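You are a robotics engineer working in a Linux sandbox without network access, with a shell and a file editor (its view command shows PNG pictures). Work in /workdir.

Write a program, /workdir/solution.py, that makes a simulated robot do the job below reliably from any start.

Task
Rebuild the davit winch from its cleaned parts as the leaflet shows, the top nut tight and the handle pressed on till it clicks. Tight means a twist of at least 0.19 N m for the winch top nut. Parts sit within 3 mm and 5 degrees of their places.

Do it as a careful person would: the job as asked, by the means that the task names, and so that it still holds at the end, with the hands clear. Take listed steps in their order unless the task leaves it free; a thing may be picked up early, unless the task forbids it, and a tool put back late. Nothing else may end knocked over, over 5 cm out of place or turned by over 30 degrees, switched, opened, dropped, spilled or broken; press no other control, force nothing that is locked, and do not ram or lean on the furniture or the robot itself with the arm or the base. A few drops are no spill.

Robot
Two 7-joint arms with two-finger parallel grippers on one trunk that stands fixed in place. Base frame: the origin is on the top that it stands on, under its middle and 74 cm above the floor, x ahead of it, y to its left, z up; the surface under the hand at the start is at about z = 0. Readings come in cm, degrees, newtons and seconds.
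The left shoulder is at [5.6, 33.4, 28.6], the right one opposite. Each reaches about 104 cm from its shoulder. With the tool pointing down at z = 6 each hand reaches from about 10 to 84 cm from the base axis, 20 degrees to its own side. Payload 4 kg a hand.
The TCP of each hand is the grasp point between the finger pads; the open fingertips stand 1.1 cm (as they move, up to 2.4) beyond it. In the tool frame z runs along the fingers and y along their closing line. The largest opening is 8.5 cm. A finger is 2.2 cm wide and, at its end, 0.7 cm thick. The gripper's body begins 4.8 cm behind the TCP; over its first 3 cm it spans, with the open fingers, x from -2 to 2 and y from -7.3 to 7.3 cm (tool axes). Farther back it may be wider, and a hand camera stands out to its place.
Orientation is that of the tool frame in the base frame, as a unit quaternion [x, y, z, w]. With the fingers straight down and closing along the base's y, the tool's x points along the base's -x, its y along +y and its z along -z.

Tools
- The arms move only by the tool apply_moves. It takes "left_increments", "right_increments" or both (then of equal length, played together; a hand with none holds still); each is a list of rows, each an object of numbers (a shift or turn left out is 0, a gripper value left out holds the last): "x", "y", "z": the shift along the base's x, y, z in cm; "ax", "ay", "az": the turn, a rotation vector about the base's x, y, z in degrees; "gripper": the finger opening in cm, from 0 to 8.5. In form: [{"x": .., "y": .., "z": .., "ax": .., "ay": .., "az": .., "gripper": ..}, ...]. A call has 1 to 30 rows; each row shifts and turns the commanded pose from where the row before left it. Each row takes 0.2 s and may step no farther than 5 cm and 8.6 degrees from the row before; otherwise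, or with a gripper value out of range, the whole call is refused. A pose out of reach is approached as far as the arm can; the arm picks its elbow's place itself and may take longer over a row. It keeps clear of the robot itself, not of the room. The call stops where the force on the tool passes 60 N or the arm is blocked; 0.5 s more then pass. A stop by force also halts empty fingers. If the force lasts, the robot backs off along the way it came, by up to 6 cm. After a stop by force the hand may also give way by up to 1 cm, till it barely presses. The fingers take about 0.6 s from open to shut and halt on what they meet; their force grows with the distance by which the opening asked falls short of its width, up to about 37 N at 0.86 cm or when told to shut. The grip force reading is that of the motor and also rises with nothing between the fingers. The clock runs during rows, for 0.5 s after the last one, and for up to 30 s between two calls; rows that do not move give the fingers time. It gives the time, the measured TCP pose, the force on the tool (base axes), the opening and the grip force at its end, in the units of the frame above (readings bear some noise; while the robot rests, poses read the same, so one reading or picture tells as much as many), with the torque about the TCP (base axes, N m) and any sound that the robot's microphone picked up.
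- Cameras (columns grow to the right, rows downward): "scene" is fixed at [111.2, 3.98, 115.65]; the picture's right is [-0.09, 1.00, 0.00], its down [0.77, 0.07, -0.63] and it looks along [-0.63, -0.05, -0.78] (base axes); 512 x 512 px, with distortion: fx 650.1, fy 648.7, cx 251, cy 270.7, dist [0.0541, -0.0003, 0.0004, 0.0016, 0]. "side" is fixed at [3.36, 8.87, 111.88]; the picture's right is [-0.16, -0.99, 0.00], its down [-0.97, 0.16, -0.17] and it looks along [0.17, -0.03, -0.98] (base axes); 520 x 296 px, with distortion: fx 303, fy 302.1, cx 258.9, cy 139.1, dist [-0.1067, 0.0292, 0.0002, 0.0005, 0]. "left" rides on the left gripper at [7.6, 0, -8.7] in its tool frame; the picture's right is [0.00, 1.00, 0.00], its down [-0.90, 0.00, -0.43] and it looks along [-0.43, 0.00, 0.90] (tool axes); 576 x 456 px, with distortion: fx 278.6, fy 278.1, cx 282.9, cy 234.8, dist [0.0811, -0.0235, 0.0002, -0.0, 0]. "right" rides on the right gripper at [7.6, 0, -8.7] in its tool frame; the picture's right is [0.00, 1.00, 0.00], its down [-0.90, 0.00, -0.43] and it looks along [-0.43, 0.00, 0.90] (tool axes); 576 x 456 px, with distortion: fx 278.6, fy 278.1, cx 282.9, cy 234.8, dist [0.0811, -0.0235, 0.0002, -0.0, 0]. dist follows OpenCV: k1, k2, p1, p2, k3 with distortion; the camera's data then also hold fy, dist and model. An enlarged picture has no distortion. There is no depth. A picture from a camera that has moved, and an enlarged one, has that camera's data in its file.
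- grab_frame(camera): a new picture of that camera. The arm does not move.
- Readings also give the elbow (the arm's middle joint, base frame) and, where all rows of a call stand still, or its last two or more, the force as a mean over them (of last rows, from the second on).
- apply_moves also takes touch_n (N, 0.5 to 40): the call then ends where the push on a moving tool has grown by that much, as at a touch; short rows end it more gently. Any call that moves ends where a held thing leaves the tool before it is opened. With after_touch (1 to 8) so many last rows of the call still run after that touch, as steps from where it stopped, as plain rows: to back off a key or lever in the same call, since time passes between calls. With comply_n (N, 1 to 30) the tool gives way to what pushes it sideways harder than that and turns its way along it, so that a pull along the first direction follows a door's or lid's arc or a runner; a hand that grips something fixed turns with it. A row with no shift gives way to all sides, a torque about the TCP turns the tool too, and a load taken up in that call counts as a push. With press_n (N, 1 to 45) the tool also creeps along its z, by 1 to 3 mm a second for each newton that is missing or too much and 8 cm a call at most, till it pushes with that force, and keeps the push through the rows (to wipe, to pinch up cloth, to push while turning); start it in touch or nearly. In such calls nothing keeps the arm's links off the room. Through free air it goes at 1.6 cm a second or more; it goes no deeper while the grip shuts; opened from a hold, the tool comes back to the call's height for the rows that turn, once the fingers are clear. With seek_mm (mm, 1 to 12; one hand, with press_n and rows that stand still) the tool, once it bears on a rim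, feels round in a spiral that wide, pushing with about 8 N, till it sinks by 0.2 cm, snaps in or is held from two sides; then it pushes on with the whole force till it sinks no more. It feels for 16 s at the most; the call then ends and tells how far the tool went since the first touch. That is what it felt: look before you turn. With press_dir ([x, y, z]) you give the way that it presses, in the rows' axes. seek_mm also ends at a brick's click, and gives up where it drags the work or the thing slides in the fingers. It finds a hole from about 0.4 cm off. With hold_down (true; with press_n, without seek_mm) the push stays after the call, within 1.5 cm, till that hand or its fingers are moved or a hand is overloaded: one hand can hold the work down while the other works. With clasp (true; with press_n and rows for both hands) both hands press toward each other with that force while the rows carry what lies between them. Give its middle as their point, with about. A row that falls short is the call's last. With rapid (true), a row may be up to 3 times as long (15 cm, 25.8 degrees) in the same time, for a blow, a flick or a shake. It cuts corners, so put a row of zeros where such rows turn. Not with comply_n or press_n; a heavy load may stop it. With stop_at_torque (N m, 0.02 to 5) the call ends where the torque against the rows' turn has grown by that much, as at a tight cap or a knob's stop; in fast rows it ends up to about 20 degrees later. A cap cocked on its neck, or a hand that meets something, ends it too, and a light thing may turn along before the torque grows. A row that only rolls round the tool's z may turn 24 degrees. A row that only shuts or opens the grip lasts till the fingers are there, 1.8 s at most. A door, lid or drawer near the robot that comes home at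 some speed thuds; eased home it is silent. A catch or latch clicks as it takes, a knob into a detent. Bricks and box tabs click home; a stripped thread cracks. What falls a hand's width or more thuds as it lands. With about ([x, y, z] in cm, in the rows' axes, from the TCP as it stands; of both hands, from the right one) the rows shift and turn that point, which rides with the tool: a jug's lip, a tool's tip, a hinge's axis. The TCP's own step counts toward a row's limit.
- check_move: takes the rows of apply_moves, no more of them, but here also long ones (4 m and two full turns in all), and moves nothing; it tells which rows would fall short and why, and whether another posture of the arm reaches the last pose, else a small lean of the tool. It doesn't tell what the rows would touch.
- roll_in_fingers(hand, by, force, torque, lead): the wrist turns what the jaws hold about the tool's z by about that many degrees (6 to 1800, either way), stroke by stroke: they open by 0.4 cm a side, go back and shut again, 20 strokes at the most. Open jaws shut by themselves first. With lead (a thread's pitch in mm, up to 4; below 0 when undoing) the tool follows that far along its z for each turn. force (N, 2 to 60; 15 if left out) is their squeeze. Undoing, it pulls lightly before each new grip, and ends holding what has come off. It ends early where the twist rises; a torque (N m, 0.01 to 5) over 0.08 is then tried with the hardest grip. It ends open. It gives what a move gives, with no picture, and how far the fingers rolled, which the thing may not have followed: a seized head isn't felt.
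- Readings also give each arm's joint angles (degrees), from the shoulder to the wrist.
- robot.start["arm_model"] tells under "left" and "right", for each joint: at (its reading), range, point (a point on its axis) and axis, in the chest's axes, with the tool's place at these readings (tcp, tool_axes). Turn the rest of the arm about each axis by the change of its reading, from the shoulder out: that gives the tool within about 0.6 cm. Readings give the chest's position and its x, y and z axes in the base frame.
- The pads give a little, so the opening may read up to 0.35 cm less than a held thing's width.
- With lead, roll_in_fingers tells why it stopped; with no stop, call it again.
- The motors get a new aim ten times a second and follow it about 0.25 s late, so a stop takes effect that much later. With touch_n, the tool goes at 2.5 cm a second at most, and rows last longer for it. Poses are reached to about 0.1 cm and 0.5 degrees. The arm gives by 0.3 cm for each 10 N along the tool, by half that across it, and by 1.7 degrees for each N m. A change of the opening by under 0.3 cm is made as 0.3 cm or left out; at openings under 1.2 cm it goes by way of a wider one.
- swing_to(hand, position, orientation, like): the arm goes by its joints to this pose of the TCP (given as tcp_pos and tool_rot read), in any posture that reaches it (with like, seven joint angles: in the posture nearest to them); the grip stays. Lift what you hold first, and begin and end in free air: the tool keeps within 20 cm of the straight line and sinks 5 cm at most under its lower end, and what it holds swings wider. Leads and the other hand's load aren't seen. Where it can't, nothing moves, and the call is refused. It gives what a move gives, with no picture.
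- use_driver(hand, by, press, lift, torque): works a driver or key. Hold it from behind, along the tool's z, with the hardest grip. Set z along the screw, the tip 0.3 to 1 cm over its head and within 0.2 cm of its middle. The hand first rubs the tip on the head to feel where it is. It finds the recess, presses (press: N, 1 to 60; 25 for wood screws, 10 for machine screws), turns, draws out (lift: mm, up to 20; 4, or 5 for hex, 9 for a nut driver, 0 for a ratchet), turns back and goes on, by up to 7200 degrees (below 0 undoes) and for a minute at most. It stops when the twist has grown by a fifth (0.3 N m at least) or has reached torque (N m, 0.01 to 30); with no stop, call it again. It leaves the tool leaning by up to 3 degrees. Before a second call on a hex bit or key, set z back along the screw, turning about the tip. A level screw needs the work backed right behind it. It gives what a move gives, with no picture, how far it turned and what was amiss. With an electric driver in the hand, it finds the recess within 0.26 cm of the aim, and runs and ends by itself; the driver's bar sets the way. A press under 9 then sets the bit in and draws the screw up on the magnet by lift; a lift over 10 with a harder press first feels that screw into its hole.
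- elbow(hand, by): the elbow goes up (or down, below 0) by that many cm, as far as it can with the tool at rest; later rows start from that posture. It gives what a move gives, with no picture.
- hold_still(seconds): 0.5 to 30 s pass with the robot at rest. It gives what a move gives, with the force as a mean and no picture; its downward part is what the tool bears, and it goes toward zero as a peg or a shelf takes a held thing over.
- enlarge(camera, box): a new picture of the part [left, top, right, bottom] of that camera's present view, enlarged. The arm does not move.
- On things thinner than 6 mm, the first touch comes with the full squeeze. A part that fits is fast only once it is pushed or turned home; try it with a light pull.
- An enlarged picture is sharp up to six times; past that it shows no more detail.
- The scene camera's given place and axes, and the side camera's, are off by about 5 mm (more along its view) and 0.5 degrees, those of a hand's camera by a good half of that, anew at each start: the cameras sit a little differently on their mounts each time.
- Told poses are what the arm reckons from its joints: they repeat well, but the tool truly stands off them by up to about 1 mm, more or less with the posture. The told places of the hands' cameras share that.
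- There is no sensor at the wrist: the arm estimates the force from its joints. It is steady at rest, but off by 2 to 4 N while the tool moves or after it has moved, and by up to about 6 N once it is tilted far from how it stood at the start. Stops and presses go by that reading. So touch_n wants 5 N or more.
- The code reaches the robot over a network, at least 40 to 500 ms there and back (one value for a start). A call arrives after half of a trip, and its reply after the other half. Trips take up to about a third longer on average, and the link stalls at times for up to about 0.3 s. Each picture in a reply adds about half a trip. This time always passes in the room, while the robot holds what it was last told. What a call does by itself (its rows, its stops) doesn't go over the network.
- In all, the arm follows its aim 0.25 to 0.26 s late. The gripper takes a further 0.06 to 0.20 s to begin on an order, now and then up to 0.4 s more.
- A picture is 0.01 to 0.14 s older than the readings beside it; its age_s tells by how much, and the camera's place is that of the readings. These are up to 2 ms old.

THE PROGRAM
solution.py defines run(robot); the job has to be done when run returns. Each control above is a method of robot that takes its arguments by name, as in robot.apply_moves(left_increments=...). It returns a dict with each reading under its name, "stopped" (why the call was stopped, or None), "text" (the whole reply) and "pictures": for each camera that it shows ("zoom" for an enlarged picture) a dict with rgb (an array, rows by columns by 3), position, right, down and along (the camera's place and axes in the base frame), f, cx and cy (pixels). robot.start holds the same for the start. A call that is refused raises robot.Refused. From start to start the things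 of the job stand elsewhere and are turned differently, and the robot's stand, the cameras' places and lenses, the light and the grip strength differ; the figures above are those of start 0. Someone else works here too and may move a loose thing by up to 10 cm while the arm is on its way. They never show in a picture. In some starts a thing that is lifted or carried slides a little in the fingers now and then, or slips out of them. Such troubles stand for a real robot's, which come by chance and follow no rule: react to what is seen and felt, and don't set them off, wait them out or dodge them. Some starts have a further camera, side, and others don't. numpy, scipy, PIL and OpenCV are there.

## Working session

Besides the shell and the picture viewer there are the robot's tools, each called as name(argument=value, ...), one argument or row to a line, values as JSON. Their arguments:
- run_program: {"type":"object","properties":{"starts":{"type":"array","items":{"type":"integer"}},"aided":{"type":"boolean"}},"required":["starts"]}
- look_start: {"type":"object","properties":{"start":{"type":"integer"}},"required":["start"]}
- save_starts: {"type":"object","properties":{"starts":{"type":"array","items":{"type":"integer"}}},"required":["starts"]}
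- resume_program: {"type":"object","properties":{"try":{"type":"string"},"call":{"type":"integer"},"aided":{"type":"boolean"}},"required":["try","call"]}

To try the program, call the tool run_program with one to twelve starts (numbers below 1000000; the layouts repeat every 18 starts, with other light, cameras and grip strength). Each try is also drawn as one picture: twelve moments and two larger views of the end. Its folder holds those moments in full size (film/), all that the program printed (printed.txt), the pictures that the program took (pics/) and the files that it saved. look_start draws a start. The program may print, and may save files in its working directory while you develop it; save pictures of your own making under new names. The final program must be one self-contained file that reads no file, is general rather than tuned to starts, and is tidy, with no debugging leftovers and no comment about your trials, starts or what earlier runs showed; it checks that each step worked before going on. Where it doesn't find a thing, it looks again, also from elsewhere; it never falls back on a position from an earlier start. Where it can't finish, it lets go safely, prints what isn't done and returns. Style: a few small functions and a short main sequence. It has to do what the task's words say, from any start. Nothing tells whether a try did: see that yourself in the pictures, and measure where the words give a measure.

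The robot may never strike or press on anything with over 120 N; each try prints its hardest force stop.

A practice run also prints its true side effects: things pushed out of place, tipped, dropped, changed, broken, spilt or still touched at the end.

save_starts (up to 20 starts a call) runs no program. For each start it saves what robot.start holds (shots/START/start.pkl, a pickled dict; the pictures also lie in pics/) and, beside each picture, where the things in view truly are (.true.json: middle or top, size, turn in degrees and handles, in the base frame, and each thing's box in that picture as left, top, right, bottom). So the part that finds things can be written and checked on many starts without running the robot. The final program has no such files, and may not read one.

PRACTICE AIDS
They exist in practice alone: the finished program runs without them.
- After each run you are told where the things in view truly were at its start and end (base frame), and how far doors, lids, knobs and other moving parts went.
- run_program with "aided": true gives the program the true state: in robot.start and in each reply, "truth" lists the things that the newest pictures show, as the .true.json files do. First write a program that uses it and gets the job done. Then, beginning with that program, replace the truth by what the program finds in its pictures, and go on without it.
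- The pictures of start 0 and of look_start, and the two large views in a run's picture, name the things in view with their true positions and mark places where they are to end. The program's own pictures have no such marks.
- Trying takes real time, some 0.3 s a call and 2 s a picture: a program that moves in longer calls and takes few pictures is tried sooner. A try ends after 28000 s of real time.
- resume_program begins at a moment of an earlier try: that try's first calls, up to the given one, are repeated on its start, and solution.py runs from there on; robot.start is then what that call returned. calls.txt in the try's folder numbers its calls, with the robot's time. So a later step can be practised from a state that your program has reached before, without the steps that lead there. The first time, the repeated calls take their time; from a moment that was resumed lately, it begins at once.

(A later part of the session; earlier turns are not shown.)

```bash
cd /workdir && cat runs/038_start148/printed.txt runs/038_start152/printed.txt; dev/build.sh dev/rec.py dev/truth.py && python3 dev/lint.py | grep -v "unused local"; cat src/48_find.py
```

```text
Trying again: the arm does not get there.
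Trying again: the arm does not get there.
The winch is rebuilt: the top nut is tight and the handle has clicked.
Trying again: the carrier is not where it should be.
Trying again: the arm does not get there.
Trying again: the arm does not get there.
Trying again: the arm does not get there.
Trying again: the arm does not get there.
Trying again: the arm does not get there.
Trying again: the arm does not get there.
Trying again: the spacer is not where it should be.
The winch is rebuilt: the top nut is tight and the handle has clicked.
unused globals {'part_of', '_tm', 'run', 'ALL'}
stored never read {'log'}
1667 lines; longest 300
['        self.force = np.array(reply[self.name + "_contact_force"])  # DEV', "        log('    play', self.name, len(rows), options, self.reply['t'], self.pose[:3, 3], self.force, self.opening, self.reply['stopped'], self.reply.get('heard', ''))  # DEV", "        log('UNWIND', self.name, self.joints)  # DEV", "            log('SHORT' if route else 'SWING', self.name, attempt, goal[:3, 3], self.joints, joints, self.robot.last.get('text', '')[:200])  # DEV", '    def is_open(self, points):', '        return self.is_open(part.middle) and not any(clashes)', "    log('pedestal', difference(np.eye(4), pose), support(view, shape, pose))  # DEV", "    log('calib', arm.name, difference(np.eye(4), arm.mount), difference(np.eye(4), bench.base))  # DEV", "    log('leaflet', bench.robot.n, difference(np.eye(4), bench.leaflet), sorted({(round(support(view, LEAFLET, pose), 2).item(), round(pose[1, 3])) for pose in poses})[::-1][:8])  # DEV", "    dump(bench, 'identify', point=point, kinds=[k.name for k in kinds], known=bench.parts.index(known) if known else None)  # DEV", '    log_found(bench, view, point, resting, found, part)  # DEV', '        view.free &=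 bench.is_open(view.ground(np.dstack(np.meshgrid(*map(np.arange, view.size))), 0.7))', "    dump(bench, 'shaft', point=point)  # DEV", "    log('  shaft', bench.robot.n, kind.name, *[(p.support, p.pose[:3, 3] - seat[:3, 3], lean_of(p.pose)) for p in [surest(found)]], versus(bench, surest(found), kind))  # DEV", "        dump(bench, 'scan', point=point, decks=width == wide and not bench.effort, effort=bench.effort)  # DEV", '        log_plan(bench, plan)  # DEV', "    log('  gripped', arm.opening, hold.width)  # DEV", "    dump(bench, 'held', index=bench.parts.index(part), pose=load.pose)  # DEV", '    log_held(bench, view, part, seen)  # DEV', "    log('  base', difference(bench.base, base), support(view, PEDESTAL.shape, base))  # DEV", '    log_plan(bench, plan)  # DEV', "        log('  lowered', difference(tool, arm.pose), arm.force)  # DEV", "        log('  rolled', arm.robot.n, arm.pose[:3, 3] - (*nut[:2], height), arm.opening, arm.joints[6], arm.reply['fingers rolled'], arm.reply['stopped'], arm.reply.get('heard', ''))  # DEV", "            log('  pressed', arm.robot.n, limit, arm.pose[:3, 3] - tool[:3, 3], arm.clicked)  # DEV", "    log('RESULT', bench.robot.n, part.kind.name, difference(seat, part.pose), versus(bench, part, part.kind))  # DEV", "            log('TROUBLE', trouble, 'call', bench.robot.n)  # DEV", "            dump(bench, 'trouble')  # DEV", '    robot = Rec(robot)  # DEV', '        log_survey(bench)  # DEV', '        s._r, s.start, s.Refused, s.log = robot, robot.start, robot.Refused, []', "        s.n = -1; s._f = open('rec.pkl', 'wb'); s._k = 0; s._put('start', {}, robot.start)", '        _pk.dump((name, kw, o), s._f); s._f.flush()', "        if s._f.tell() > 2e7: s._k += 1; s._f = open(f'rec.pkl{s._k}', 'wb')", '# ---- development: logging against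 the true state', 'def log(*a):', "    with open('log.txt', 'a') as f: print(*map(fmt, a), file=f)", 'def truth_near(bench, point, kind=None):', "    ts = [t for t in bench.robot.last.get('truth', []) if t['name'] in KINDS and (kind is None or KINDS[t['name']] is kind)]", '    t = truth_near(bench, part.middle, kind)', 'def log_found(bench, view, point, flat, leaning, part):', "    if part is None: return log('  found nothing', point)", "    log('  found' if part.support > LIKELY else '  reject', bench.robot.n, part.kind.name, part.support, part.middle, 'lean', round(lean_of(part.pose)), 'yaw', round(yaw_of(part.pose)), versus(bench, part),", "def log_held(bench, view, part, seen, what='  held'):", '    log(what, bench.robot.n, part.kind.name, seen.support, difference(part.pose, seen.pose), versus(bench, seen, part.kind))', 'def log_plan(bench, way):', "    log('PLAN', 'direct' if way.direct else 'aside', way.part.kind.name, way.arm.name, way.cost, way.part.middle, 'tilt', round(180 - lean_of(way.hold.tool)), 'w', way.hold.width, 'yaw', round(yaw_of(way.hold.tool)), round(yaw_of(place)), place[:3, 3], 'call', bench.robot.n, 't', way.arm.reply['t'])", 'def log_survey(bench):', "    log('SURVEY', len(bench.parts), 'lacks', [k.name for k in SMALL_KINDS + BIG_KINDS if bench.lacks(k)], 'call', bench.robot.n)", 'def dump(bench, what, **more):', "    with open('state.pkl', 'ab') as f: _pk.dump(state, f)"]
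# ---------------------------------------------------------------- finding

RESTING, LEANS = (1, 0.02, 0.3, 10), np.array([(0, 0), (1, 0), (-1, 0), (0, 1), (0, -1)])


def spot_pedestal(view):
    """The pedestal's pose in this picture alone, where the camera may be nearer or farther than told."""
    shape, poses = PEDESTAL.shape, []
    for (_, guess), level in product(search(view, DECK, np.eye(4), 90, TRAY_TOP), (0, -0.8, 0.8)):
        middle = apply(guess, DECK.middle)
        pose = fit(view, shape, shift(*view.ground(view.project(middle), middle[2] + level) - middle) @ guess, (1, 1, 2, 3), 0.3)
        poses += [pose @ turn(z=yaw) for yaw in range(0, 360, 90)]
    view.cover([])
    pose = fit(view, shape, max(poses, key=lambda pose: support(view, shape, pose)), (1, 1, 2, 3))
    log('pedestal', difference(np.eye(4), pose), support(view, shape, pose))  # DEV
    if support(view, shape, pose) < SURE:
        raise Trouble("the pedestal is not to be seen")
    return pose


def calibrate(bench, arm):
    """Work out from three views of the pedestal where it stands, and how this camera sits on its hand."""
    middle, views = bench.base[:3, 3] + (0, 0, 5), []
    for yaw, tilt in (90, 30), (180, 0), (270, 0):
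        bench.use(arm).travel(viewpoint(middle, 29, yaw * arm.side, tilt, 22))
        arm.rest()
        views.append(arm.look(middle, 22))
    poses = [spot_pedestal(view) for view in views]
    marks = [(6, 0, 1), (-6, 0, 1), (0, 6, 1), (0, -6, 1), (0, 0, 15)]
    pixels = [view.project(apply(pose, marks)) for view, pose in zip(views, poses)]

    def misses(values):
        arm.mount = nudge(np.eye(4), values[:6])
        bench.base = shift(*values[6:8], TRAY_TOP) @ turn(z=values[8])
        return np.r_[np.ravel([view.project(apply(bench.base, marks)) for view in views]) - np.ravel(pixels), values[:6]]

    if abs(misses(least_squares(misses, np.r_[np.zeros(6), poses[0][:2, 3], yaw_of(poses[0])]).x)).max() > 4:
        raise Trouble("the views of the pedestal disagree")
    log('calib', arm.name, difference(np.eye(4), arm.mount), difference(np.eye(4), bench.base))  # DEV


def find_leaflet(bench, arm):
    """Note where the leaflet stands behind the tray, so as to keep clear of it."""
    point = apply(bench.base, (22, 0, 8))
    arm.travel(viewpoint(point, 47, 180 * arm.side, 28, 15))
    arm.rest()
    view = arm.look(point, 100)
    poses = [fit(view, LEAFLET, bench.base @ shift(x, y, -TRAY_TOP) @ turn(y=29.5), (1, 0.05, 1, 2), 0.7)
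             for x in (18.5, 21.5, 24.5) for y in np.arange(-25, 25, 1.0)]
    bench.leaflet = max(poses, key=lambda pose: support(view, LEAFLET, pose))
    log('leaflet', bench.robot.n, difference(np.eye(4), bench.leaflet), sorted({(round(support(view, LEAFLET, pose), 2).item(), round(pose[1, 3])) for pose in poses})[::-1][:8])  # DEV


def get_bearings(bench):
    """Find the pedestal and the leaflet, and calibrate both cameras."""
    arm = bench.use(bench.arms[1])
    for y, yaw in (0, -180), (-15, -150), (15, -210), (0, -120):
        try:
            point = np.array([42, y, TRAY_TOP])
            arm.travel(viewpoint(point, 45, yaw, 5))
            bench.base = spot_pedestal(arm.look(point - (7, 0, 0), 50))
            calibrate(bench, arm)
            calibrate(bench, bench.arms[0])
            return find_leaflet(bench, bench.arms[0])
        except Trouble:
            bench.use(arm)
    raise Trouble("the pedestal was not found")


def sighting(view, kind, guess, slack=RESTING, reach=0.2, trust=1.0):
    """The part fitted near the guess."""
    pose = fit(view, kind.shape, guess, slack, reach)
    return Part(kind, pose, trust * support(view, kind.shape, pose) * (kind.gain if abs(pose[2, 2]) > 0.7 or kind is DRUM else 1))


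def surest(parts):
    return max(parts, key=lambda part: part.support)


def edge_length(view, part):
    return visible_edges(view, part.kind.shape, part.pose)[2].sum()


def foot_gap(bench, kind, pose):
    """How far the part's lowest point is above what is under it."""
    corners = apply(pose, kind.shape.corners)
    foot = corners[corners[:, 2] < corners[:, 2].min() + 0.03].mean(0)
    return foot[2] - bench.floor(foot)


def grounded(bench, view, kind, pose):
    """The pose moved along the line of sight until the part rests on what is under it."""
    middle = apply(pose, kind.shape.middle)
    return shift(*view.ground(view.project(middle), middle[2] - foot_gap(bench, kind, pose)) - middle) @ pose


def jiggled(view, part):
    """Sightings of the part turned round or a little to one side, in case a shadow or a glint was taken for its edge."""
    steps = [shift(*polar(0.5, yaw_of(part.pose) + angle)) for angle in range(0, 360, 60)]
    steps.append(shift(*part.middle) @ turn(z=180) @ shift(*-part.middle))
    return [part] + [sighting(view, part.kind, step @ part.pose) for step in steps]


def leaning(bench, view, part, others):
    """Sightings of the part as leaning on one of the other things, or as lying on top of one. The drum is known by its top."""
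    kind, found = part.kind, []
    pivot = shift(*part.middle) @ shift(z=kind.shape.size[2] / 2 * (kind is DRUM))
    for axis in LEANS * min(16, 90 / kind.shape.size[0]):
        free = sighting(view, kind, pivot @ turn(*axis) @ inv(pivot) @ part.pose, (1, 0.5, 15, 10), 0.25, 0.75)
        found += [free] * int(foot_gap(bench, kind, free.pose) > 0.2)
        pose = grounded(bench, view, kind, free.pose)
        propped = others.query(apply(pose, kind.shape.cloud))[0].min() < 0.4
        found.append(sighting(view, kind, pose, (1, 0.03, 15, 10), 0.1, 0.9 if propped else 0.75))
    return found


def likeliest(view, kinds, level, near=None):
    """The likeliest parts on that level, in each way in which they can rest; the best one first."""
    guesses = [Part(kind, pose, score) for kind in kinds for rest, period in kind.rests
               for score, pose in search(view, kind.shape, rest, period, level, near)]
    return sorted(guesses, key=lambda guess: -guess.support)


def identify(bench, view, kinds, known=None):
    """The part of these kinds that explains the most edges round the picture's point, or None."""
    point, things, others = view.point, bench.things(known), cKDTree(bench.cloud(known))
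    dump(bench, 'identify', point=point, kinds=[k.name for k in kinds], known=bench.parts.index(known) if known else None)  # DEV
    view.cover(things, decks=False)
    view.screen(things, circle(1.5, point[2] + 0.5, point, 12))
    guesses = [replace(guess, pose=grounded(bench, view, guess.kind, guess.pose)) for guess in likeliest(view, kinds, bench.floor(point), point)]
    resting = [sighting(view, guess.kind, guess.pose) for guess in guesses + [known] * bool(known)]
    resting.sort(key=lambda part: (0.2 - part.support) * edge_length(view, part))
    rivals = {part.kind: part for part in reversed(resting) if lean_of(part.pose) < 45 or part.support > LIKELY}
    resting = [surest(jiggled(view, part)) for part in resting[:3]] + [part for part in rivals.values() if part not in resting[:3]]
    found = [((seen.support - 0.25) * edge_length(view, part), seen)
             for part in resting for seen in [part] + leaning(bench, view, part, others) if bench.has_room(seen)]
    _, part = max(found, key=itemgetter(0), default=(0, None))
    log_found(bench, view, point, resting, found, part)  # DEV
    expected = part and known and norm(part.middle - known.middle) < 0.6
    return part if part and part.support > LIKELY - 0.1 * bool(expected) else None


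def look_again(bench, arm, part):
    """Bring the part's pose up to date from close by."""
    seen = identify(bench, arm.look(part.middle, max(part.kind.shape.size) + 6), [part.kind], part)
    if not seen:
        bench.parts.remove(part)
        bench.refuted.append(part)
        raise Trouble(f"the {part.kind.name} is not where it should be")
    unmoved = norm(seen.middle - part.middle) < 0.6
    part.pose, part.support = seen.pose, max(seen.support, part.support * unmoved)


def scan(bench, arm, view, decks):
    """Bring what is known of the loose parts in this picture up to date. With more effort, fainter signs count."""
    def examine(point, kinds, width):
        part = identify(bench, arm.look(point, width), kinds)
        if part:
            bench.add(part)

    def cover(things):
        view.cover(things, decks)
        view.free &= bench.is_open(view.ground(np.dstack(np.meshgrid(*map(np.arange, view.size))), 0.7))

    least, tried = 0.1 * 0.8 ** min(bench.effort, 4), []
    for part in [part for part in bench.parts if not part.seated and view.shows(part.middle[None])[0]]:
        if sighting(view, part.kind, part.pose, (0.2, 0.1, 1, 5), 0.1).support < (0.25 if part.sure else LIKELY):
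            bench.parts.remove(part)
    for kind in filter(bench.lacks, BIG_KINDS):
        cover(bench.things())
        for guess in likeliest(view, [kind], TRAY_TOP)[:1 + bool(bench.effort)]:
            if guess.support > 1.5 * least and bench.lacks(kind):
                examine(guess.middle, [kind], max(kind.shape.size) + 8)
    while len(tried) < 14 and any(map(bench.lacks, SMALL_KINDS)):
        cover([thing for thing in bench.things() if thing[0] is not TRAY_RIM] + tried)
        pixel, share = busiest(view)
        if share < least:
            break
        point = view.ground(pixel, TRAY_TOP + 1)
        examine(view.ground(pixel, bench.floor(point) + 1), [kind for kind in SMALL_KINDS if bench.may_be_at(kind, point)], 11)
        tried.append((SMALL_GEAR.shape, shift(*point[:2], TRAY_TOP)))


def search_seat(bench, arm):
    """Look whether a lost part has come down on its seat, or has caught on the pin or shaft above it."""
    step, seat, slack = bench.step, bench.base @ bench.step.seat, (0.2, 0.5, 8, 10)
    kind, top = step.kind, TRAY_TOP + step.top
    point = np.r_[seat[:2, 3], (seat[2, 3] + top) / 2 + 1]
    arm.travel(viewpoint(point, 32, 180 * arm.side, 25 if step.top == SHAFT_TOP else -5))
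    arm.rest()
    view = arm.look(point, max(kind.shape.size) + 12)
    dump(bench, 'shaft', point=point)  # DEV
    view.screens.append((PEDESTAL.shape, bench.base))
    found = [sighting(view, kind, at_height(seat, z), slack, 0.3) for z in np.arange(seat[2, 3], top, 0.5)]
    found += [sighting(view, kind, part.pose @ turn(*lean) @ turn(z=yaw), slack, 0.3)
              for part in sorted(found, key=lambda part: -part.support)[:3] for lean in 10 * LEANS
              for yaw in np.arange(0, kind.period or 1, min(kind.period / 2 or 1, 20))]
    log('  shaft', bench.robot.n, kind.name, *[(p.support, p.pose[:3, 3] - seat[:3, 3], lean_of(p.pose)) for p in [surest(found)]], versus(bench, surest(found), kind))  # DEV
    if surest(found).pose[2, 3] > seat[2, 3] - 0.3:
        bench.add(surest(found))


def survey(bench, wanted, near):
    """Look over the table, beginning near that point, until no part of the wanted kinds is lacking.

    After a mishap the pedestal gets a close look. After a search in vain the views come from other sides, and take in the corners.
    """
    yaw, wide = (180, 130, 230)[bench.effort % 3], 41 + 10 * (bench.effort > 1)
    cells = [(apply(bench.base, (x, y, 0)), yaw, tilt, wide) for x, tilt in ((9, 5), (-15, -10)) for y in (31, 0, -31)]
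    cells += [(apply(bench.base, (0, 0, 2)), yaw, 5 + 15 * (bench.effort > 0), 22)] * bool(bench.failures)
    for arm in bench.arms if bench.effort else []:
        cells += [(arm.shoulder * (0.5, 1, 0), 90, 35, wide), (apply(bench.base, (25, 33 * arm.side, 0)), 180, 25, wide)]
    for point, yaw, tilt, width in sorted(cells, key=lambda cell: norm(cell[0] - near)):
        across = point[1] - bench.base[1, 3]
        arm = bench.use(bench.arm if abs(across) < 15 else bench.arms[int(across < 0)])
        arm.travel(viewpoint(point, 40, yaw * arm.side, tilt))
        arm.rest()
        view = arm.look(point, width)
        dump(bench, 'scan', point=point, decks=width == wide and not bench.effort, effort=bench.effort)  # DEV
        scan(bench, arm, view, decks=width == wide and not bench.effort)
        if not any(map(bench.lacks, wanted)):
            break
    bench.effort = bench.effort + 1 if any(map(bench.lacks, wanted)) else 0
    bench.parts = [part for part in bench.parts if part.sure or bench.lacks(part.kind)]
```

run_program(
  starts=[148,152],
  aided=true,
)

```text
start 148: the program ran to its end; ended at 1558 s after 679 calls; force stops 0; side effects: none; picture: runs/048_start148/film.png
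truly, at the start (base frame, cm): large winch gear middle [25.6, 15.4, 1.9], turned -90.0 degrees; small winch gear middle [16.7, 33.0, 0.7], turned 23.0 degrees; small winch gear middle [25.9, 40.0, 2.2], turned 163.0 degrees; small winch gear middle [31.4, 25.9, 1.9], turned 14.0 degrees; gear carrier middle [44.1, 17.9, 2.2], turned -78.0 degrees; winch pawl middle [49.4, 9.7, 1.9], turned 21.0 degrees; winch pawl middle [20.2, 26.6, 1.9], turned 47.0 degrees; winch pawl middle [15.7, 38.0, 0.5], turned -68.0 degrees; roller bearing middle [47.7, 29.6, 2.5], turned -55.0 degrees; bearing spacer middle [32.8, 35.4, 2.0], turned 9.0 degrees; roller bearing middle [41.6, 39.4, 2.7], turned -149.0 degrees; winch drum middle [44.8, -12.1, 6.4], turned 176.0 degrees; winch top plate middle [45.6, -30.6, 2.3], turned -90.0 degrees; winch top nut middle [35.6, -25.1, 1.8], turned 119.0 degrees; winch handle middle [25.6, -21.1, 4.9], turned -90.0 degrees; winch pedestal middle [35.6, 1.4, 9.1], turned -90.0 degrees
truly, at the end (base frame, cm): large winch gear middle [35.6, 1.4, 3.9], turned -106.0 degrees; small winch gear middle [34.0, -1.4, 3.9], turned -34.0 degrees; small winch gear middle [34.0, 4.2, 3.9], turned 18.0 degrees; small winch gear middle [38.8, 1.4, 3.9], turned -4.0 degrees; gear carrier middle [35.6, 1.4, 5.6], turned -90.0 degrees; winch pawl middle [37.4, 4.2, 5.8], turned 150.0 degrees; roller bearing middle [35.6, 1.5, 7.8], turned -52.0 degrees; bearing spacer middle [35.6, 1.5, 9.9], turned 83.0 degrees; roller bearing middle [35.6, 1.5, 12.0], turned -142.0 degrees; winch drum middle [35.6, 1.5, 8.4], turned 173.0 degrees; winch top plate middle [35.6, 1.4, 13.9], turned -90.0 degrees; winch top nut middle [35.6, 1.4, 14.7], turned 66.0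 degrees; winch handle middle [35.6, -6.1, 19.2], turned -90.0 degrees
Trying again: the small gear is not in the fingers.
The winch is rebuilt: the top nut is tight and the handle has clicked.

start 152: the program ran to its end; ended at 2120 s after 1182 calls; force stops 0; side effects: none; picture: runs/048_start152/film.png
truly, at the start (base frame, cm): large winch gear middle [25.6, 15.4, 1.9], turned -90.0 degrees; small winch gear middle [24.3, 29.4, 1.9], turned -108.0 degrees; small winch gear middle [31.3, 26.9, 1.9], turned 121.0 degrees; small winch gear middle [28.4, 33.2, 1.9], turned -67.0 degrees; gear carrier middle [42.4, 16.6, 2.2], turned 83.0 degrees; winch pawl middle [48.7, 6.5, 1.9], turned 102.0 degrees; winch pawl middle [31.5, 37.4, 1.9], turned -152.0 degrees; winch pawl middle [-1.0, 32.5, 0.7], turned 21.0 degrees; roller bearing middle [55.4, 33.6, 1.3], turned -53.0 degrees; bearing spacer middle [42.5, 24.9, 2.0], turned -171.0 degrees; roller bearing middle [42.6, 37.4, 2.5], turned -125.0 degrees; winch drum middle [42.7, -15.8, 6.4], turned 85.0 degrees; winch top plate middle [45.6, -30.6, 2.3], turned -90.0 degrees; winch top nut middle [54.9, -28.9, 0.6], turned -143.0 degrees; winch handle middle [25.6, -21.1, 4.9], turned -90.0 degrees; winch pedestal middle [35.6, 1.4, 9.1], turned -90.0 degrees
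truly, at the end (base frame, cm): large winch gear middle [35.6, 1.4, 3.9], turned -106.0 degrees; small winch gear middle [38.8, 1.4, 3.9], turned -109.0 degrees; small winch gear middle [34.0, -1.4, 3.9], turned 123.0 degrees; small winch gear middle [33.9, 4.2, 3.9], turned -162.0 degrees; gear carrier middle [35.6, 1.4, 5.6], turned 30.0 degrees; winch pawl middle [32.2, 1.5, 5.8], turned -91.0 degrees; winch pawl middle [37.2, 4.2, 5.8], turned 150.0 degrees; roller bearing middle [35.5, 1.4, 12.0], turned -53.0 degrees; bearing spacer middle [35.6, 1.5, 9.9], turned -158.0 degrees; roller bearing middle [35.5, 1.4, 7.8], turned -112.0 degrees; winch drum middle [35.5, 1.5, 8.4], turned 88.0 degrees; winch top plate middle [35.6, 1.4, 13.9], turned -90.0 degrees; winch top nut middle [35.6, 1.4, 14.7], turned 167.0 degrees; winch handle middle [35.5, -6.1, 19.2], turned -91.0 degrees
Trying again: the arm does not get there.
Trying again: the arm does not get there.
Trying again: the arm does not get there.
Trying again: the arm does not get there.
Trying again: the arm does not get there.
Trying again: the arm does not get there.
Trying again: the pawl is not in the fingers.
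Trying again: no pawl is within reach.
Trying again: no pawl is within reach.
Trying again: no pawl is within reach.
Trying again: the pawl is not in the fingers.
Trying again: no pawl is within reach.
Trying again: the pawl is not where it should be.
Trying again: no pawl is within reach.
The winch is rebuilt: the top nut is tight and the handle has clicked.
```

```bash
cd /workdir && grep -v "^    play" runs/048_start152/log.txt | grep -n "TROUBLE\|PLAN\|SHORT\|SWING\|UNWIND\|RESULT\|shaft" | cut -c1-260 | sed -n 14,110p
```

```text
125:PLAN direct pawl left 3.47 [37.64 17.43  1.91] tilt 38 w 2.45 yaw 72 -180 [31.67  1.47  7.87] call 354 t 648.80
132:RESULT 379 pawl [-0.04 -0.1   0.   -0.    0.01 -0.42] true pawl off [ 0.01 -0.01 -0.02] tilt 0 yaw -90.0
133:PLAN aside pawl left 15.49 [-1.02 32.57  0.7 ] tilt 42 w 2.20 yaw -30 -90 [27.69 32.61  3.95] call 379 t 694.10
134:SWING left 0 [-2.04 33.19  8.75] [ 112.    30.6   47.   129.6   42.4   19.6 -110.4] [-139.45   37.67   24.89  137.88   -6.35   48.74   21.24] left hand would fall short: row 13, 14 (row 13: the arm would meet the robot's body; short by 0.4 cm and 0.0 degre
135:UNWIND left [ 33.2   5.5   3.6  65.   -0.3 109.8   0.1]
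136:SWING left 1 [-2.04 33.19  8.75] [ 33.2   5.5   3.6  65.   -0.3 109.8   0.1] [-139.45   37.67   24.89  137.88   -6.35   48.74   21.24] left hand would fall short: row 13, 14 (row 13: the arm would meet the robot's body; short by 0.4 cm and 0.0 degrees; ano
137:SWING left 2 [-2.04 33.19  8.75] [-131.1   25.9   38.4   99.    -0.8  100.    22.5] [-139.45   37.67   24.89  137.88   -6.35   48.74   21.24] left hand would fall short: row 13, 14 (row 13: the arm would meet the robot's body; short by 0.4 cm and 0.0 degre
138:SWING left 3 [-2.04 33.19  8.75] [-131.1   25.8   38.4   99.    -0.8  100.    22.5] [-139.45   37.67   24.89  137.88   -6.35   48.74   21.24] left hand would fall short: row 14 (row 14: the arm would meet the robot's body; short by 5.6 cm and 0.0 degrees; 
139:TROUBLE the arm does not get there call 389
140:PLAN aside pawl left 17.50 [-1.02 32.57  0.7 ] tilt 52 w 2.20 yaw 150 90 [27.69 32.69  3.78] call 389 t 712.70
141:SWING left 0 [-2.11 33.23  8.58] [-131.1   25.8   38.4   99.    -0.8  100.    22.5] [-128.66   51.52   39.68  131.37  -15.98   59.33 -144.15] left hand would fall short: row 13, 14 (row 13: the arm would meet the robot's body; short by 0.5 cm and 0.0 degre
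142:SWING left 1 [-2.11 33.23  8.58] [-123.9   38.7   54.1   95.2   -4.   107.1 -144.7] [-128.66   51.52   39.68  131.37  -15.98   59.33 -144.15] left hand would fall short: row 13, 14 (row 13: the arm would meet the robot's body; short by 0.4 cm and 0.0 degre
143:SWING left 2 [-2.11 33.23  8.58] [-122.7   39.8   56.6   95.2   -4.6  107.2 -142.9] [-128.66   51.52   39.68  131.37  -15.98   59.33 -144.15] left hand would fall short: row 13, 14 (row 13: the arm would meet the robot's body; short by 0.5 cm and 0.0 degre
144:SWING left 3 [-2.11 33.23  8.58] [-124.1   38.6   53.8   95.2   -3.9  107.1 -144.9] [-128.66   51.52   39.68  131.37  -15.98   59.33 -144.15] left hand would fall short: row 13, 14 (row 13: the arm would meet the robot's body; short by 0.5 cm and 0.0 degre
145:TROUBLE the arm does not get there call 396
146:PLAN aside pawl left 18.49 [-1.02 32.57  0.7 ] tilt 42 w 2.20 yaw -30 -90 [27.69 32.61  3.95] call 396 t 725.30
147:SWING left 0 [-2.04 33.19  8.75] [-124.1   38.6   53.8   95.2   -3.9  107.1 -144.9] [-139.45   37.67   24.89  137.88   -6.35   48.74   21.24] left hand would fall short: row 14 (row 14: the arm would meet the robot's body; short by 6.1 cm and 0.0 degrees; 
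148:SWING left 1 [-2.04 33.19  8.75] [-132.    25.5   37.1   99.2   -0.6   99.8   21.8] [-139.45   37.67   24.89  137.88   -6.35   48.74   21.24] left hand would fall short: row 13, 14 (row 13: the arm would meet the robot's body; short by 0.4 cm and 0.0 degre
149:SWING left 2 [-2.04 33.19  8.75] [-132.    25.6   37.1   99.2   -0.6   99.8   21.8] [-139.45   37.67   24.89  137.88   -6.35   48.74   21.24] left hand would fall short: row 13, 14 (row 13: the arm would meet the robot's body; short by 0.4 cm and 0.0 degre
150:SWING left 3 [-2.04 33.19  8.75] [-132.    25.6   37.1   99.2   -0.6   99.8   21.8] [-139.45   37.67   24.89  137.88   -6.35   48.74   21.24] left hand would fall short: row 13, 14 (row 13: the arm would meet the robot's body; short by 0.4 cm and 0.0 degre
151:TROUBLE the arm does not get there call 403
152:PLAN aside pawl left 20.50 [-1.02 32.57  0.7 ] tilt 52 w 2.20 yaw 150 90 [27.69 32.69  3.78] call 403 t 737.80
153:SWING left 0 [-2.11 33.23  8.58] [-132.    25.6   37.1   99.2   -0.6   99.8   21.8] [-128.66   51.52   39.68  131.37  -15.98   59.33 -144.15] left hand would fall short: row 13, 14 (row 13: the arm would meet the robot's body; short by 0.4 cm and 0.0 degre
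154:SWING left 1 [-2.11 33.23  8.58] [-123.6   38.8   54.4   95.2   -4.   107.2 -144.8] [-128.66   51.52   39.68  131.37  -15.98   59.33 -144.15] left hand would fall short: row 13, 14 (row 13: the arm would meet the robot's body; short by 0.4 cm and 0.0 degre
155:SWING left 2 [-2.11 33.23  8.58] [-122.9   39.4   56.    95.3   -4.4  107.2 -143.6] [-128.66   51.52   39.68  131.37  -15.98   59.33 -144.15] left hand would fall short: row 13, 14 (row 13: the arm would meet the robot's body; short by 0.4 cm and 0.0 degre
156:SWING left 3 [-2.11 33.23  8.58] [-123.4   38.9   54.9   95.3   -4.2  107.1 -144.4] [-128.66   51.52   39.68  131.37  -15.98   59.33 -144.15] left hand would fall short: row 13, 14 (row 13: the arm would meet the robot's body; short by 0.4 cm and 0.0 degre
157:TROUBLE the arm does not get there call 410
158:PLAN aside pawl left 21.49 [-1.02 32.57  0.7 ] tilt 42 w 2.20 yaw -30 -90 [27.69 32.61  3.95] call 410 t 750.60
159:SWING left 0 [-2.04 33.19  8.75] [-123.4   38.9   54.9   95.3   -4.2  107.1 -144.4] [-139.45   37.67   24.89  137.88   -6.35   48.74   21.24] left hand would fall short: row 14 (row 14: the arm would meet the robot's body; short by 5.7 cm and 0.0 degrees; 
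160:SWING left 1 [-2.04 33.19  8.75] [-133.2   25.3   35.4   99.    -0.4  100.    21.3] [-139.45   37.67   24.89  137.88   -6.35   48.74   21.24] left hand would fall short: row 14 (row 14: the arm would meet the robot's body; short by 5.7 cm and 0.0 degrees; 
161:SWING left 2 [-2.04 33.19  8.75] [-133.2   25.3   35.5   99.    -0.4  100.    21.3] [-139.45   37.67   24.89  137.88   -6.35   48.74   21.24] left hand would fall short: row 14 (row 14: the arm would meet the robot's body; short by 5.7 cm and 0.0 degrees; 
162:SWING left 3 [-2.04 33.19  8.75] [-133.2   25.3   35.5   99.    -0.4  100.    21.3] [-139.45   37.67   24.89  137.88   -6.35   48.74   21.24] left hand would fall short: row 14 (row 14: the arm would meet the robot's body; short by 5.7 cm and 0.0 degrees; 
163:TROUBLE the arm does not get there call 417
164:PLAN aside pawl left 23.50 [-1.02 32.57  0.7 ] tilt 52 w 2.20 yaw 150 90 [27.69 32.69  3.78] call 417 t 763.30
165:SWING left 0 [-2.11 33.23  8.58] [-133.2   25.3   35.5   99.    -0.4  100.    21.3] [-128.66   51.52   39.68  131.37  -15.98   59.33 -144.15] left hand would fall short: row 14 (row 14: the arm would meet the robot's body; short by 6.0 cm and 0.0 degrees; 
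166:SWING left 1 [-2.11 33.23  8.58] [-123.9   38.7   54.1   95.3   -4.   107.  -144.8] [-128.66   51.52   39.68  131.37  -15.98   59.33 -144.15] left hand would fall short: row 13, 14 (row 13: the arm would meet the robot's body; short by 0.4 cm and 0.0 degre
167:SWING left 2 [-2.11 33.23  8.58] [-122.8   39.6   56.3   95.3   -4.5  107.2 -143.2] [-128.66   51.52   39.68  131.37  -15.98   59.33 -144.15] left hand would fall short: row 13, 14 (row 13: the arm would meet the robot's body; short by 0.4 cm and 0.0 degre
168:SWING left 3 [-2.11 33.23  8.58] [-123.7   38.8   54.4   95.3   -4.   107.1 -144.6] [-128.66   51.52   39.68  131.37  -15.98   59.33 -144.15] left hand would fall short: row 13, 14 (row 13: the arm would meet the robot's body; short by 0.4 cm and 0.0 degre
169:TROUBLE the arm does not get there call 424
170:PLAN aside pawl left 10.25 [-1.02 32.57  0.7 ] tilt 42 w 1.17 yaw 30 60 [28.62 23.83  4.32] call 424 t 776.20
172:PLAN aside pawl left 13.86 [-1.01 32.46  0.7 ] tilt 52 w 1.17 yaw -153 -123 [26.31 29.47  4.15] call 430 t 795.90
174:TROUBLE the pawl is not in the fingers call 440
175:  shaft 449 pawl (0.24 [0.07 0.04 0.28] 8.00) true pawl off [-0.04 -5.59  0.25] tilt 0 yaw 150.0
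185:TROUBLE no pawl is within reach call 490
186:  shaft 494 pawl (0.24 [ 0.07 -0.14  0.41] 8.48) true pawl off [-0.02 -5.66  0.29] tilt 0 yaw 150.0
225:PLAN aside pawl left 11.83 [-0.6  33.11  0.7 ] tilt 42 w 1.17 yaw 29 59 [28.7  23.66  3.97] call 584 t 1002.50
227:TROUBLE no pawl is within reach call 590
228:SWING left 0 [33.84 -1.83 30.17] [-52.4 -27.  143.7 112.2   5.1  86.5 -17.7] [ 48.77  21.73  -0.    80.54  -3.8   81.05 -48.06] left hand would fall short: row 11, 12, 13 (row 11: joint 1 at its end (1 is at the shoulder); short by 6.7 cm and 8.0 degrees; 
229:UNWIND left [ 29.9   5.2  -0.4  65.2   0.2 109.3  -0.1]
230:  shaft 602 pawl (0.24 [ 0.07 -0.18  0.43] 8.69) true pawl off [ 0.13 -5.93  0.32] tilt 0 yaw 150.0
241:TROUBLE no pawl is within reach call 644
242:  shaft 648 pawl (0.24 [ 0.17 -0.04 -0.26] 7.39) true pawl off [ 0.07 -5.89 -0.21] tilt 0 yaw 150.0
248:PLAN aside pawl left 21.39 [36.56  4.26  6.27] tilt 26 w 1.17 yaw -38 -128 [36.83 18.99  4.96] call 665 t 1150.40
250:TROUBLE the pawl is not in the fingers call 674
251:  shaft 682 pawl (0.25 [ 0.02 -0.01  0.34] 8.43) true pawl off [ 0.03 -5.71  0.26] tilt 0 yaw 150.0
261:TROUBLE no pawl is within reach call 723
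262:  shaft 727 pawl (0.25 [ 0.24 -0.05 -0.41] 11.63) true pawl off [ 0.09 -5.91 -0.32] tilt 0 yaw 150.0
268:PLAN aside pawl right 21.41 [36.58  4.27  6.26] tilt 26 w 1.17 yaw -38 142 [37.22 16.18  4.96] call 744 t 1241.40
270:TROUBLE the pawl is not where it should be call 752
271:  shaft 757 pawl (0.25 [0.07 0.06 0.91] 8.45) true pawl off [ 0.13 -5.69  0.79] tilt 0 yaw 150.0
282:TROUBLE no pawl is within reach call 797
283:  shaft 801 pawl (0.25 [-0.01 -0.12 -0.1 ] 7.70) true pawl off [-0.12 -5.65 -0.2 ] tilt 0 yaw 150.0
312:PLAN aside pawl left 15.00 [-0.59 33.12  0.7 ] tilt 42 w 1.22 yaw 27 57 [28.67 23.74  3.97] call 881 t 1462.20
315:SWING left 0 [28.72 23.65  6.97] [-51.5 -30.7 143.7 103.6   6.1  92.5 -19.7] [ 65.7   39.13  -0.   134.78  49.48  45.76   6.92] left hand would fall short: row 12, 13, 14 (row 12: joint 1 at its end (1 is at the shoulder); short by 2.9 cm and 6.0 degrees; 
316:UNWIND left [146.6 -14.4  95.3  66.8  15.5 111.  -15.5]
317:PLAN direct pawl right 4.08 [29.6  25.37  1.87] tilt 38 w 2.45 yaw -22 -60 [37.46 -2.02  7.87] call 907 t 1447.80
324:RESULT 934 pawl [-0.06  0.09  0.    0.    0.01 -0.31] true pawl off [-0.01  0.07 -0.02] tilt 180 yaw 30.0
325:PLAN direct bearing right 1.45 [42.63 37.38  2.5 ] tilt 45 w 3.52 yaw -73 -60 [35.99  0.67  9.65] call 934 t 1584.30
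332:RESULT 960 bearing [ -0.04  -0.     0.02  -0.03   0.1  179.74] true bearing off [-0.07 -0.01 -0.02] tilt 0 yaw -112.0
333:PLAN direct spacer right 2.50 [42.5  24.89  2.  ] tilt 45 w 3.37 yaw -59 -45 [36.17  0.79 11.76] call 960 t 1627.20
340:RESULT 984 spacer [  -0.02    0.07    0.04    0.04   -0.01 -179.61] true spacer off [-0.05  0.06  0.  ] tilt 0 yaw -158.0
341:PLAN direct bearing right 1.36 [55.43 33.54  1.3 ] tilt 38 w 3.52 yaw -164 -165 [35.05  1.26 13.93] call 984 t 1663.40
348:RESULT 1007 bearing [ 0.02  0.06  0.01 -0.03 -0.05 -0.47] true bearing off [-0.01  0.05 -0.03] tilt 0 yaw -53.0
349:PLAN direct drum right 1.08 [ 42.59 -15.72   6.39] tilt 0 w 5.80 yaw -18 -15 [35.57  1.39 13.89] call 1007 t 1702.50
356:RESULT 1033 drum [ -0.05   0.06  -0.     0.14  -0.01 179.73] true drum off [ 0.03 -0.05 -0.  ] tilt 0 yaw 88.0
357:PLAN direct top plate right 1.29 [ 45.5  -30.52   2.27] tilt 0 w 5.20 yaw -165 -165 [35.57  1.39 16.12] call 1033 t 1741.00
364:RESULT 1060 top plate [-0.01  0.05  0.02  0.16  0.02 -0.17] true top plate off [-0.04  0.04  0.  ] tilt 0 yaw -90.0
365:PLAN direct top nut right 1.44 [ 54.79 -28.81   0.6 ] tilt 0 w 3.46 yaw -175 180 [35.57  1.39 17.97] call 1060 t 1781.40
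386:RESULT 1146 top nut [  -0.04   -0.      0.03    0.04   -0.03 -176.66] true top nut off [-0.07 -0.01  0.01] tilt 0 yaw 167.0
387:PLAN direct handle left 2.04 [ 25.46 -20.99   4.89] tilt 0 w 1.72 yaw -90 -90 [35.55 -5.11 18.34] call 1146 t 1543.60
394:RESULT 1176 handle [ 0.04 -0.   -0.    0.13 -0.07 -0.34] true handle off [ 0.04 -0.   -0.02] tilt 0 yaw -91.0
```

```bash
cd /workdir; cat src/25_kinds.py
```

```text
# ---------------------------------------------------------------- parts

@dataclass(eq=False)
class Kind:
    """A sort of part, the same after a turn by its period (0 if round), which may also lie in other ways.

    It is gripped across its width with the lowest point of the pads at the grip point,
    at one of the tilts, and at one of the yaws or at any. If only a piece of it is fit to be pinched, that is its core.
    One that differs upside down is stood up by its neck, which is given as x, z, width and tilt.
    The edges of a part that stands and looks like nothing else count for more, by its gain.
    """
    name: str
    shape: Shape
    period: float
    lying: tuple
    width: float = 0.0
    grip: tuple = (0, 0, 0.25)
    tilts: tuple = (0, 26, 38, 45, 52, 60)
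    yaws: tuple = ()
    core: list = None
    neck: tuple = ()
    gain: float = 1.0

    @property
    def rests(self):
        return [(np.eye(4), self.period)] + [(rest, 360) for rest in self.lying]


def on_side(*rolls):
    return [turn(x=90) @ turn(z=roll) for roll in rolls]


PEDESTAL = Kind("pedestal", pedestal_shape(), 90, ())
DECK = Shape(PEDESTAL.shape.solids[:3], spacing=0.25)
LARGE_GEAR = Kind("large gear", gear(2.05, 1.835, 1.228, 25), 14.4, on_side(0, 7.2), 4.1, gain=1.15)
SMALL_GEAR = Kind("small gear", gear(1.34, 1.13, 0.428, 16), 22.5, on_side(0, 11.25), 2.65)
CARRIER = Kind("carrier", carrier_shape(), 120, (turn(x=180),), 3.52, (0, 0, 0.65), core=rod((1.76, 0.4), (1.76, 1.85)), gain=1.2)
PAWL = Kind("pawl", pawl_shape(), 360, on_side(-9.4) + [turn(y=90)], 2.45, (0.64, 0, 0.25), yaws=(90, 270))
BEARING = Kind("bearing", tube(1.76, 2.6, 1.235, 1.29, (0.32, 2.28)), 0, on_side(0), 3.52, (0, 0, 0.8))
SPACER = Kind("spacer", tube(1.685, 1.6, 1.235, 1.336), 0, on_side(0), 3.37, (0, 0, 0.3))
DRUM = Kind("drum", drum_shape(), 0, (turn(x=108.3),), 5.8, (0, 0, 8.8), (0,),
            core=rod((2.9, 8.2), (2.9, 10.3)), neck=(0, 5.7, 4.82, 72), gain=1.25)
PLATE = Kind("top plate", tube(2.6, 0.4, 0.94, 1.04), 0, (), 5.2, (0, 0, -0.1), (0,), gain=1.2)
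NUT = Kind("top nut", gear(1.755, 1.64, 0.93, 30, 1.2, 0.39), 12, on_side(0, 6), 3.46, (0, 0, 0.3), (0,))
HANDLE = Kind("handle", handle_shape(), 360, (turn(x=90), turn(x=-90)), 1.72, (6.5, 0, 0.35), (0,), (0,),
              core=box((6.5, 8.5), (-0.83, 0.83), (0.45, 1.37)), neck=(15, 3.5, 2.52, 80))
SMALL_KINDS = LARGE_GEAR, SMALL_GEAR, PAWL, BEARING, SPACER, NUT
BIG_KINDS = DRUM, HANDLE, CARRIER, PLATE


@dataclass(eq=False)
class Step:
    """A part, its seat on the pedestal, the top of the pin or shaft that it goes over, and how far short it is let go."""
    kind: Kind
    seat: np.ndarray
    top: float = SHAFT_TOP
    short: float = 0.0


# The order of the leaflet. The small gears are turned so that they mesh with the large one.
STEPS = [Step(LARGE_GEAR, shift(z=1.97)),
         *[Step(SMALL_GEAR, shift(*polar(PIN_RING, angle), 1.97) @ turn(z=11.25 + angle * 41 / 16), 4.27) for angle in (0, 120, 240)],
         Step(CARRIER, shift(z=3.4)),
         *[Step(PAWL, shift(z=3.48) @ seat, 5.05) for seat in PAWL_SEATS],
         Step(BEARING, shift(z=5.26)), Step(SPACER, shift(z=7.86)), Step(BEARING, shift(z=9.46)),
         Step(DRUM, shift(z=1.97)), Step(PLATE, shift(z=12.48), short=0.5), Step(NUT, shift(z=12.88), short=1.3),
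         Step(HANDLE, shift(z=14.4) @ turn(z=-90))]


LIKELY, SURE = 0.4, 0.5


@dataclass(eq=False)
class Part:
    """A part as it was last seen, and how well the picture bore it out."""
    kind: Kind
    pose: np.ndarray
    support: float = 0.0
    seated: bool = False

    @property
    def middle(self):
        return apply(self.pose, self.kind.shape.middle)

    @property
    def sure(self):
        return self.seated or self.support > SURE

    @property
    def overturned(self):
        return self.kind is CARRIER and lean_of(self.pose) > 135
```

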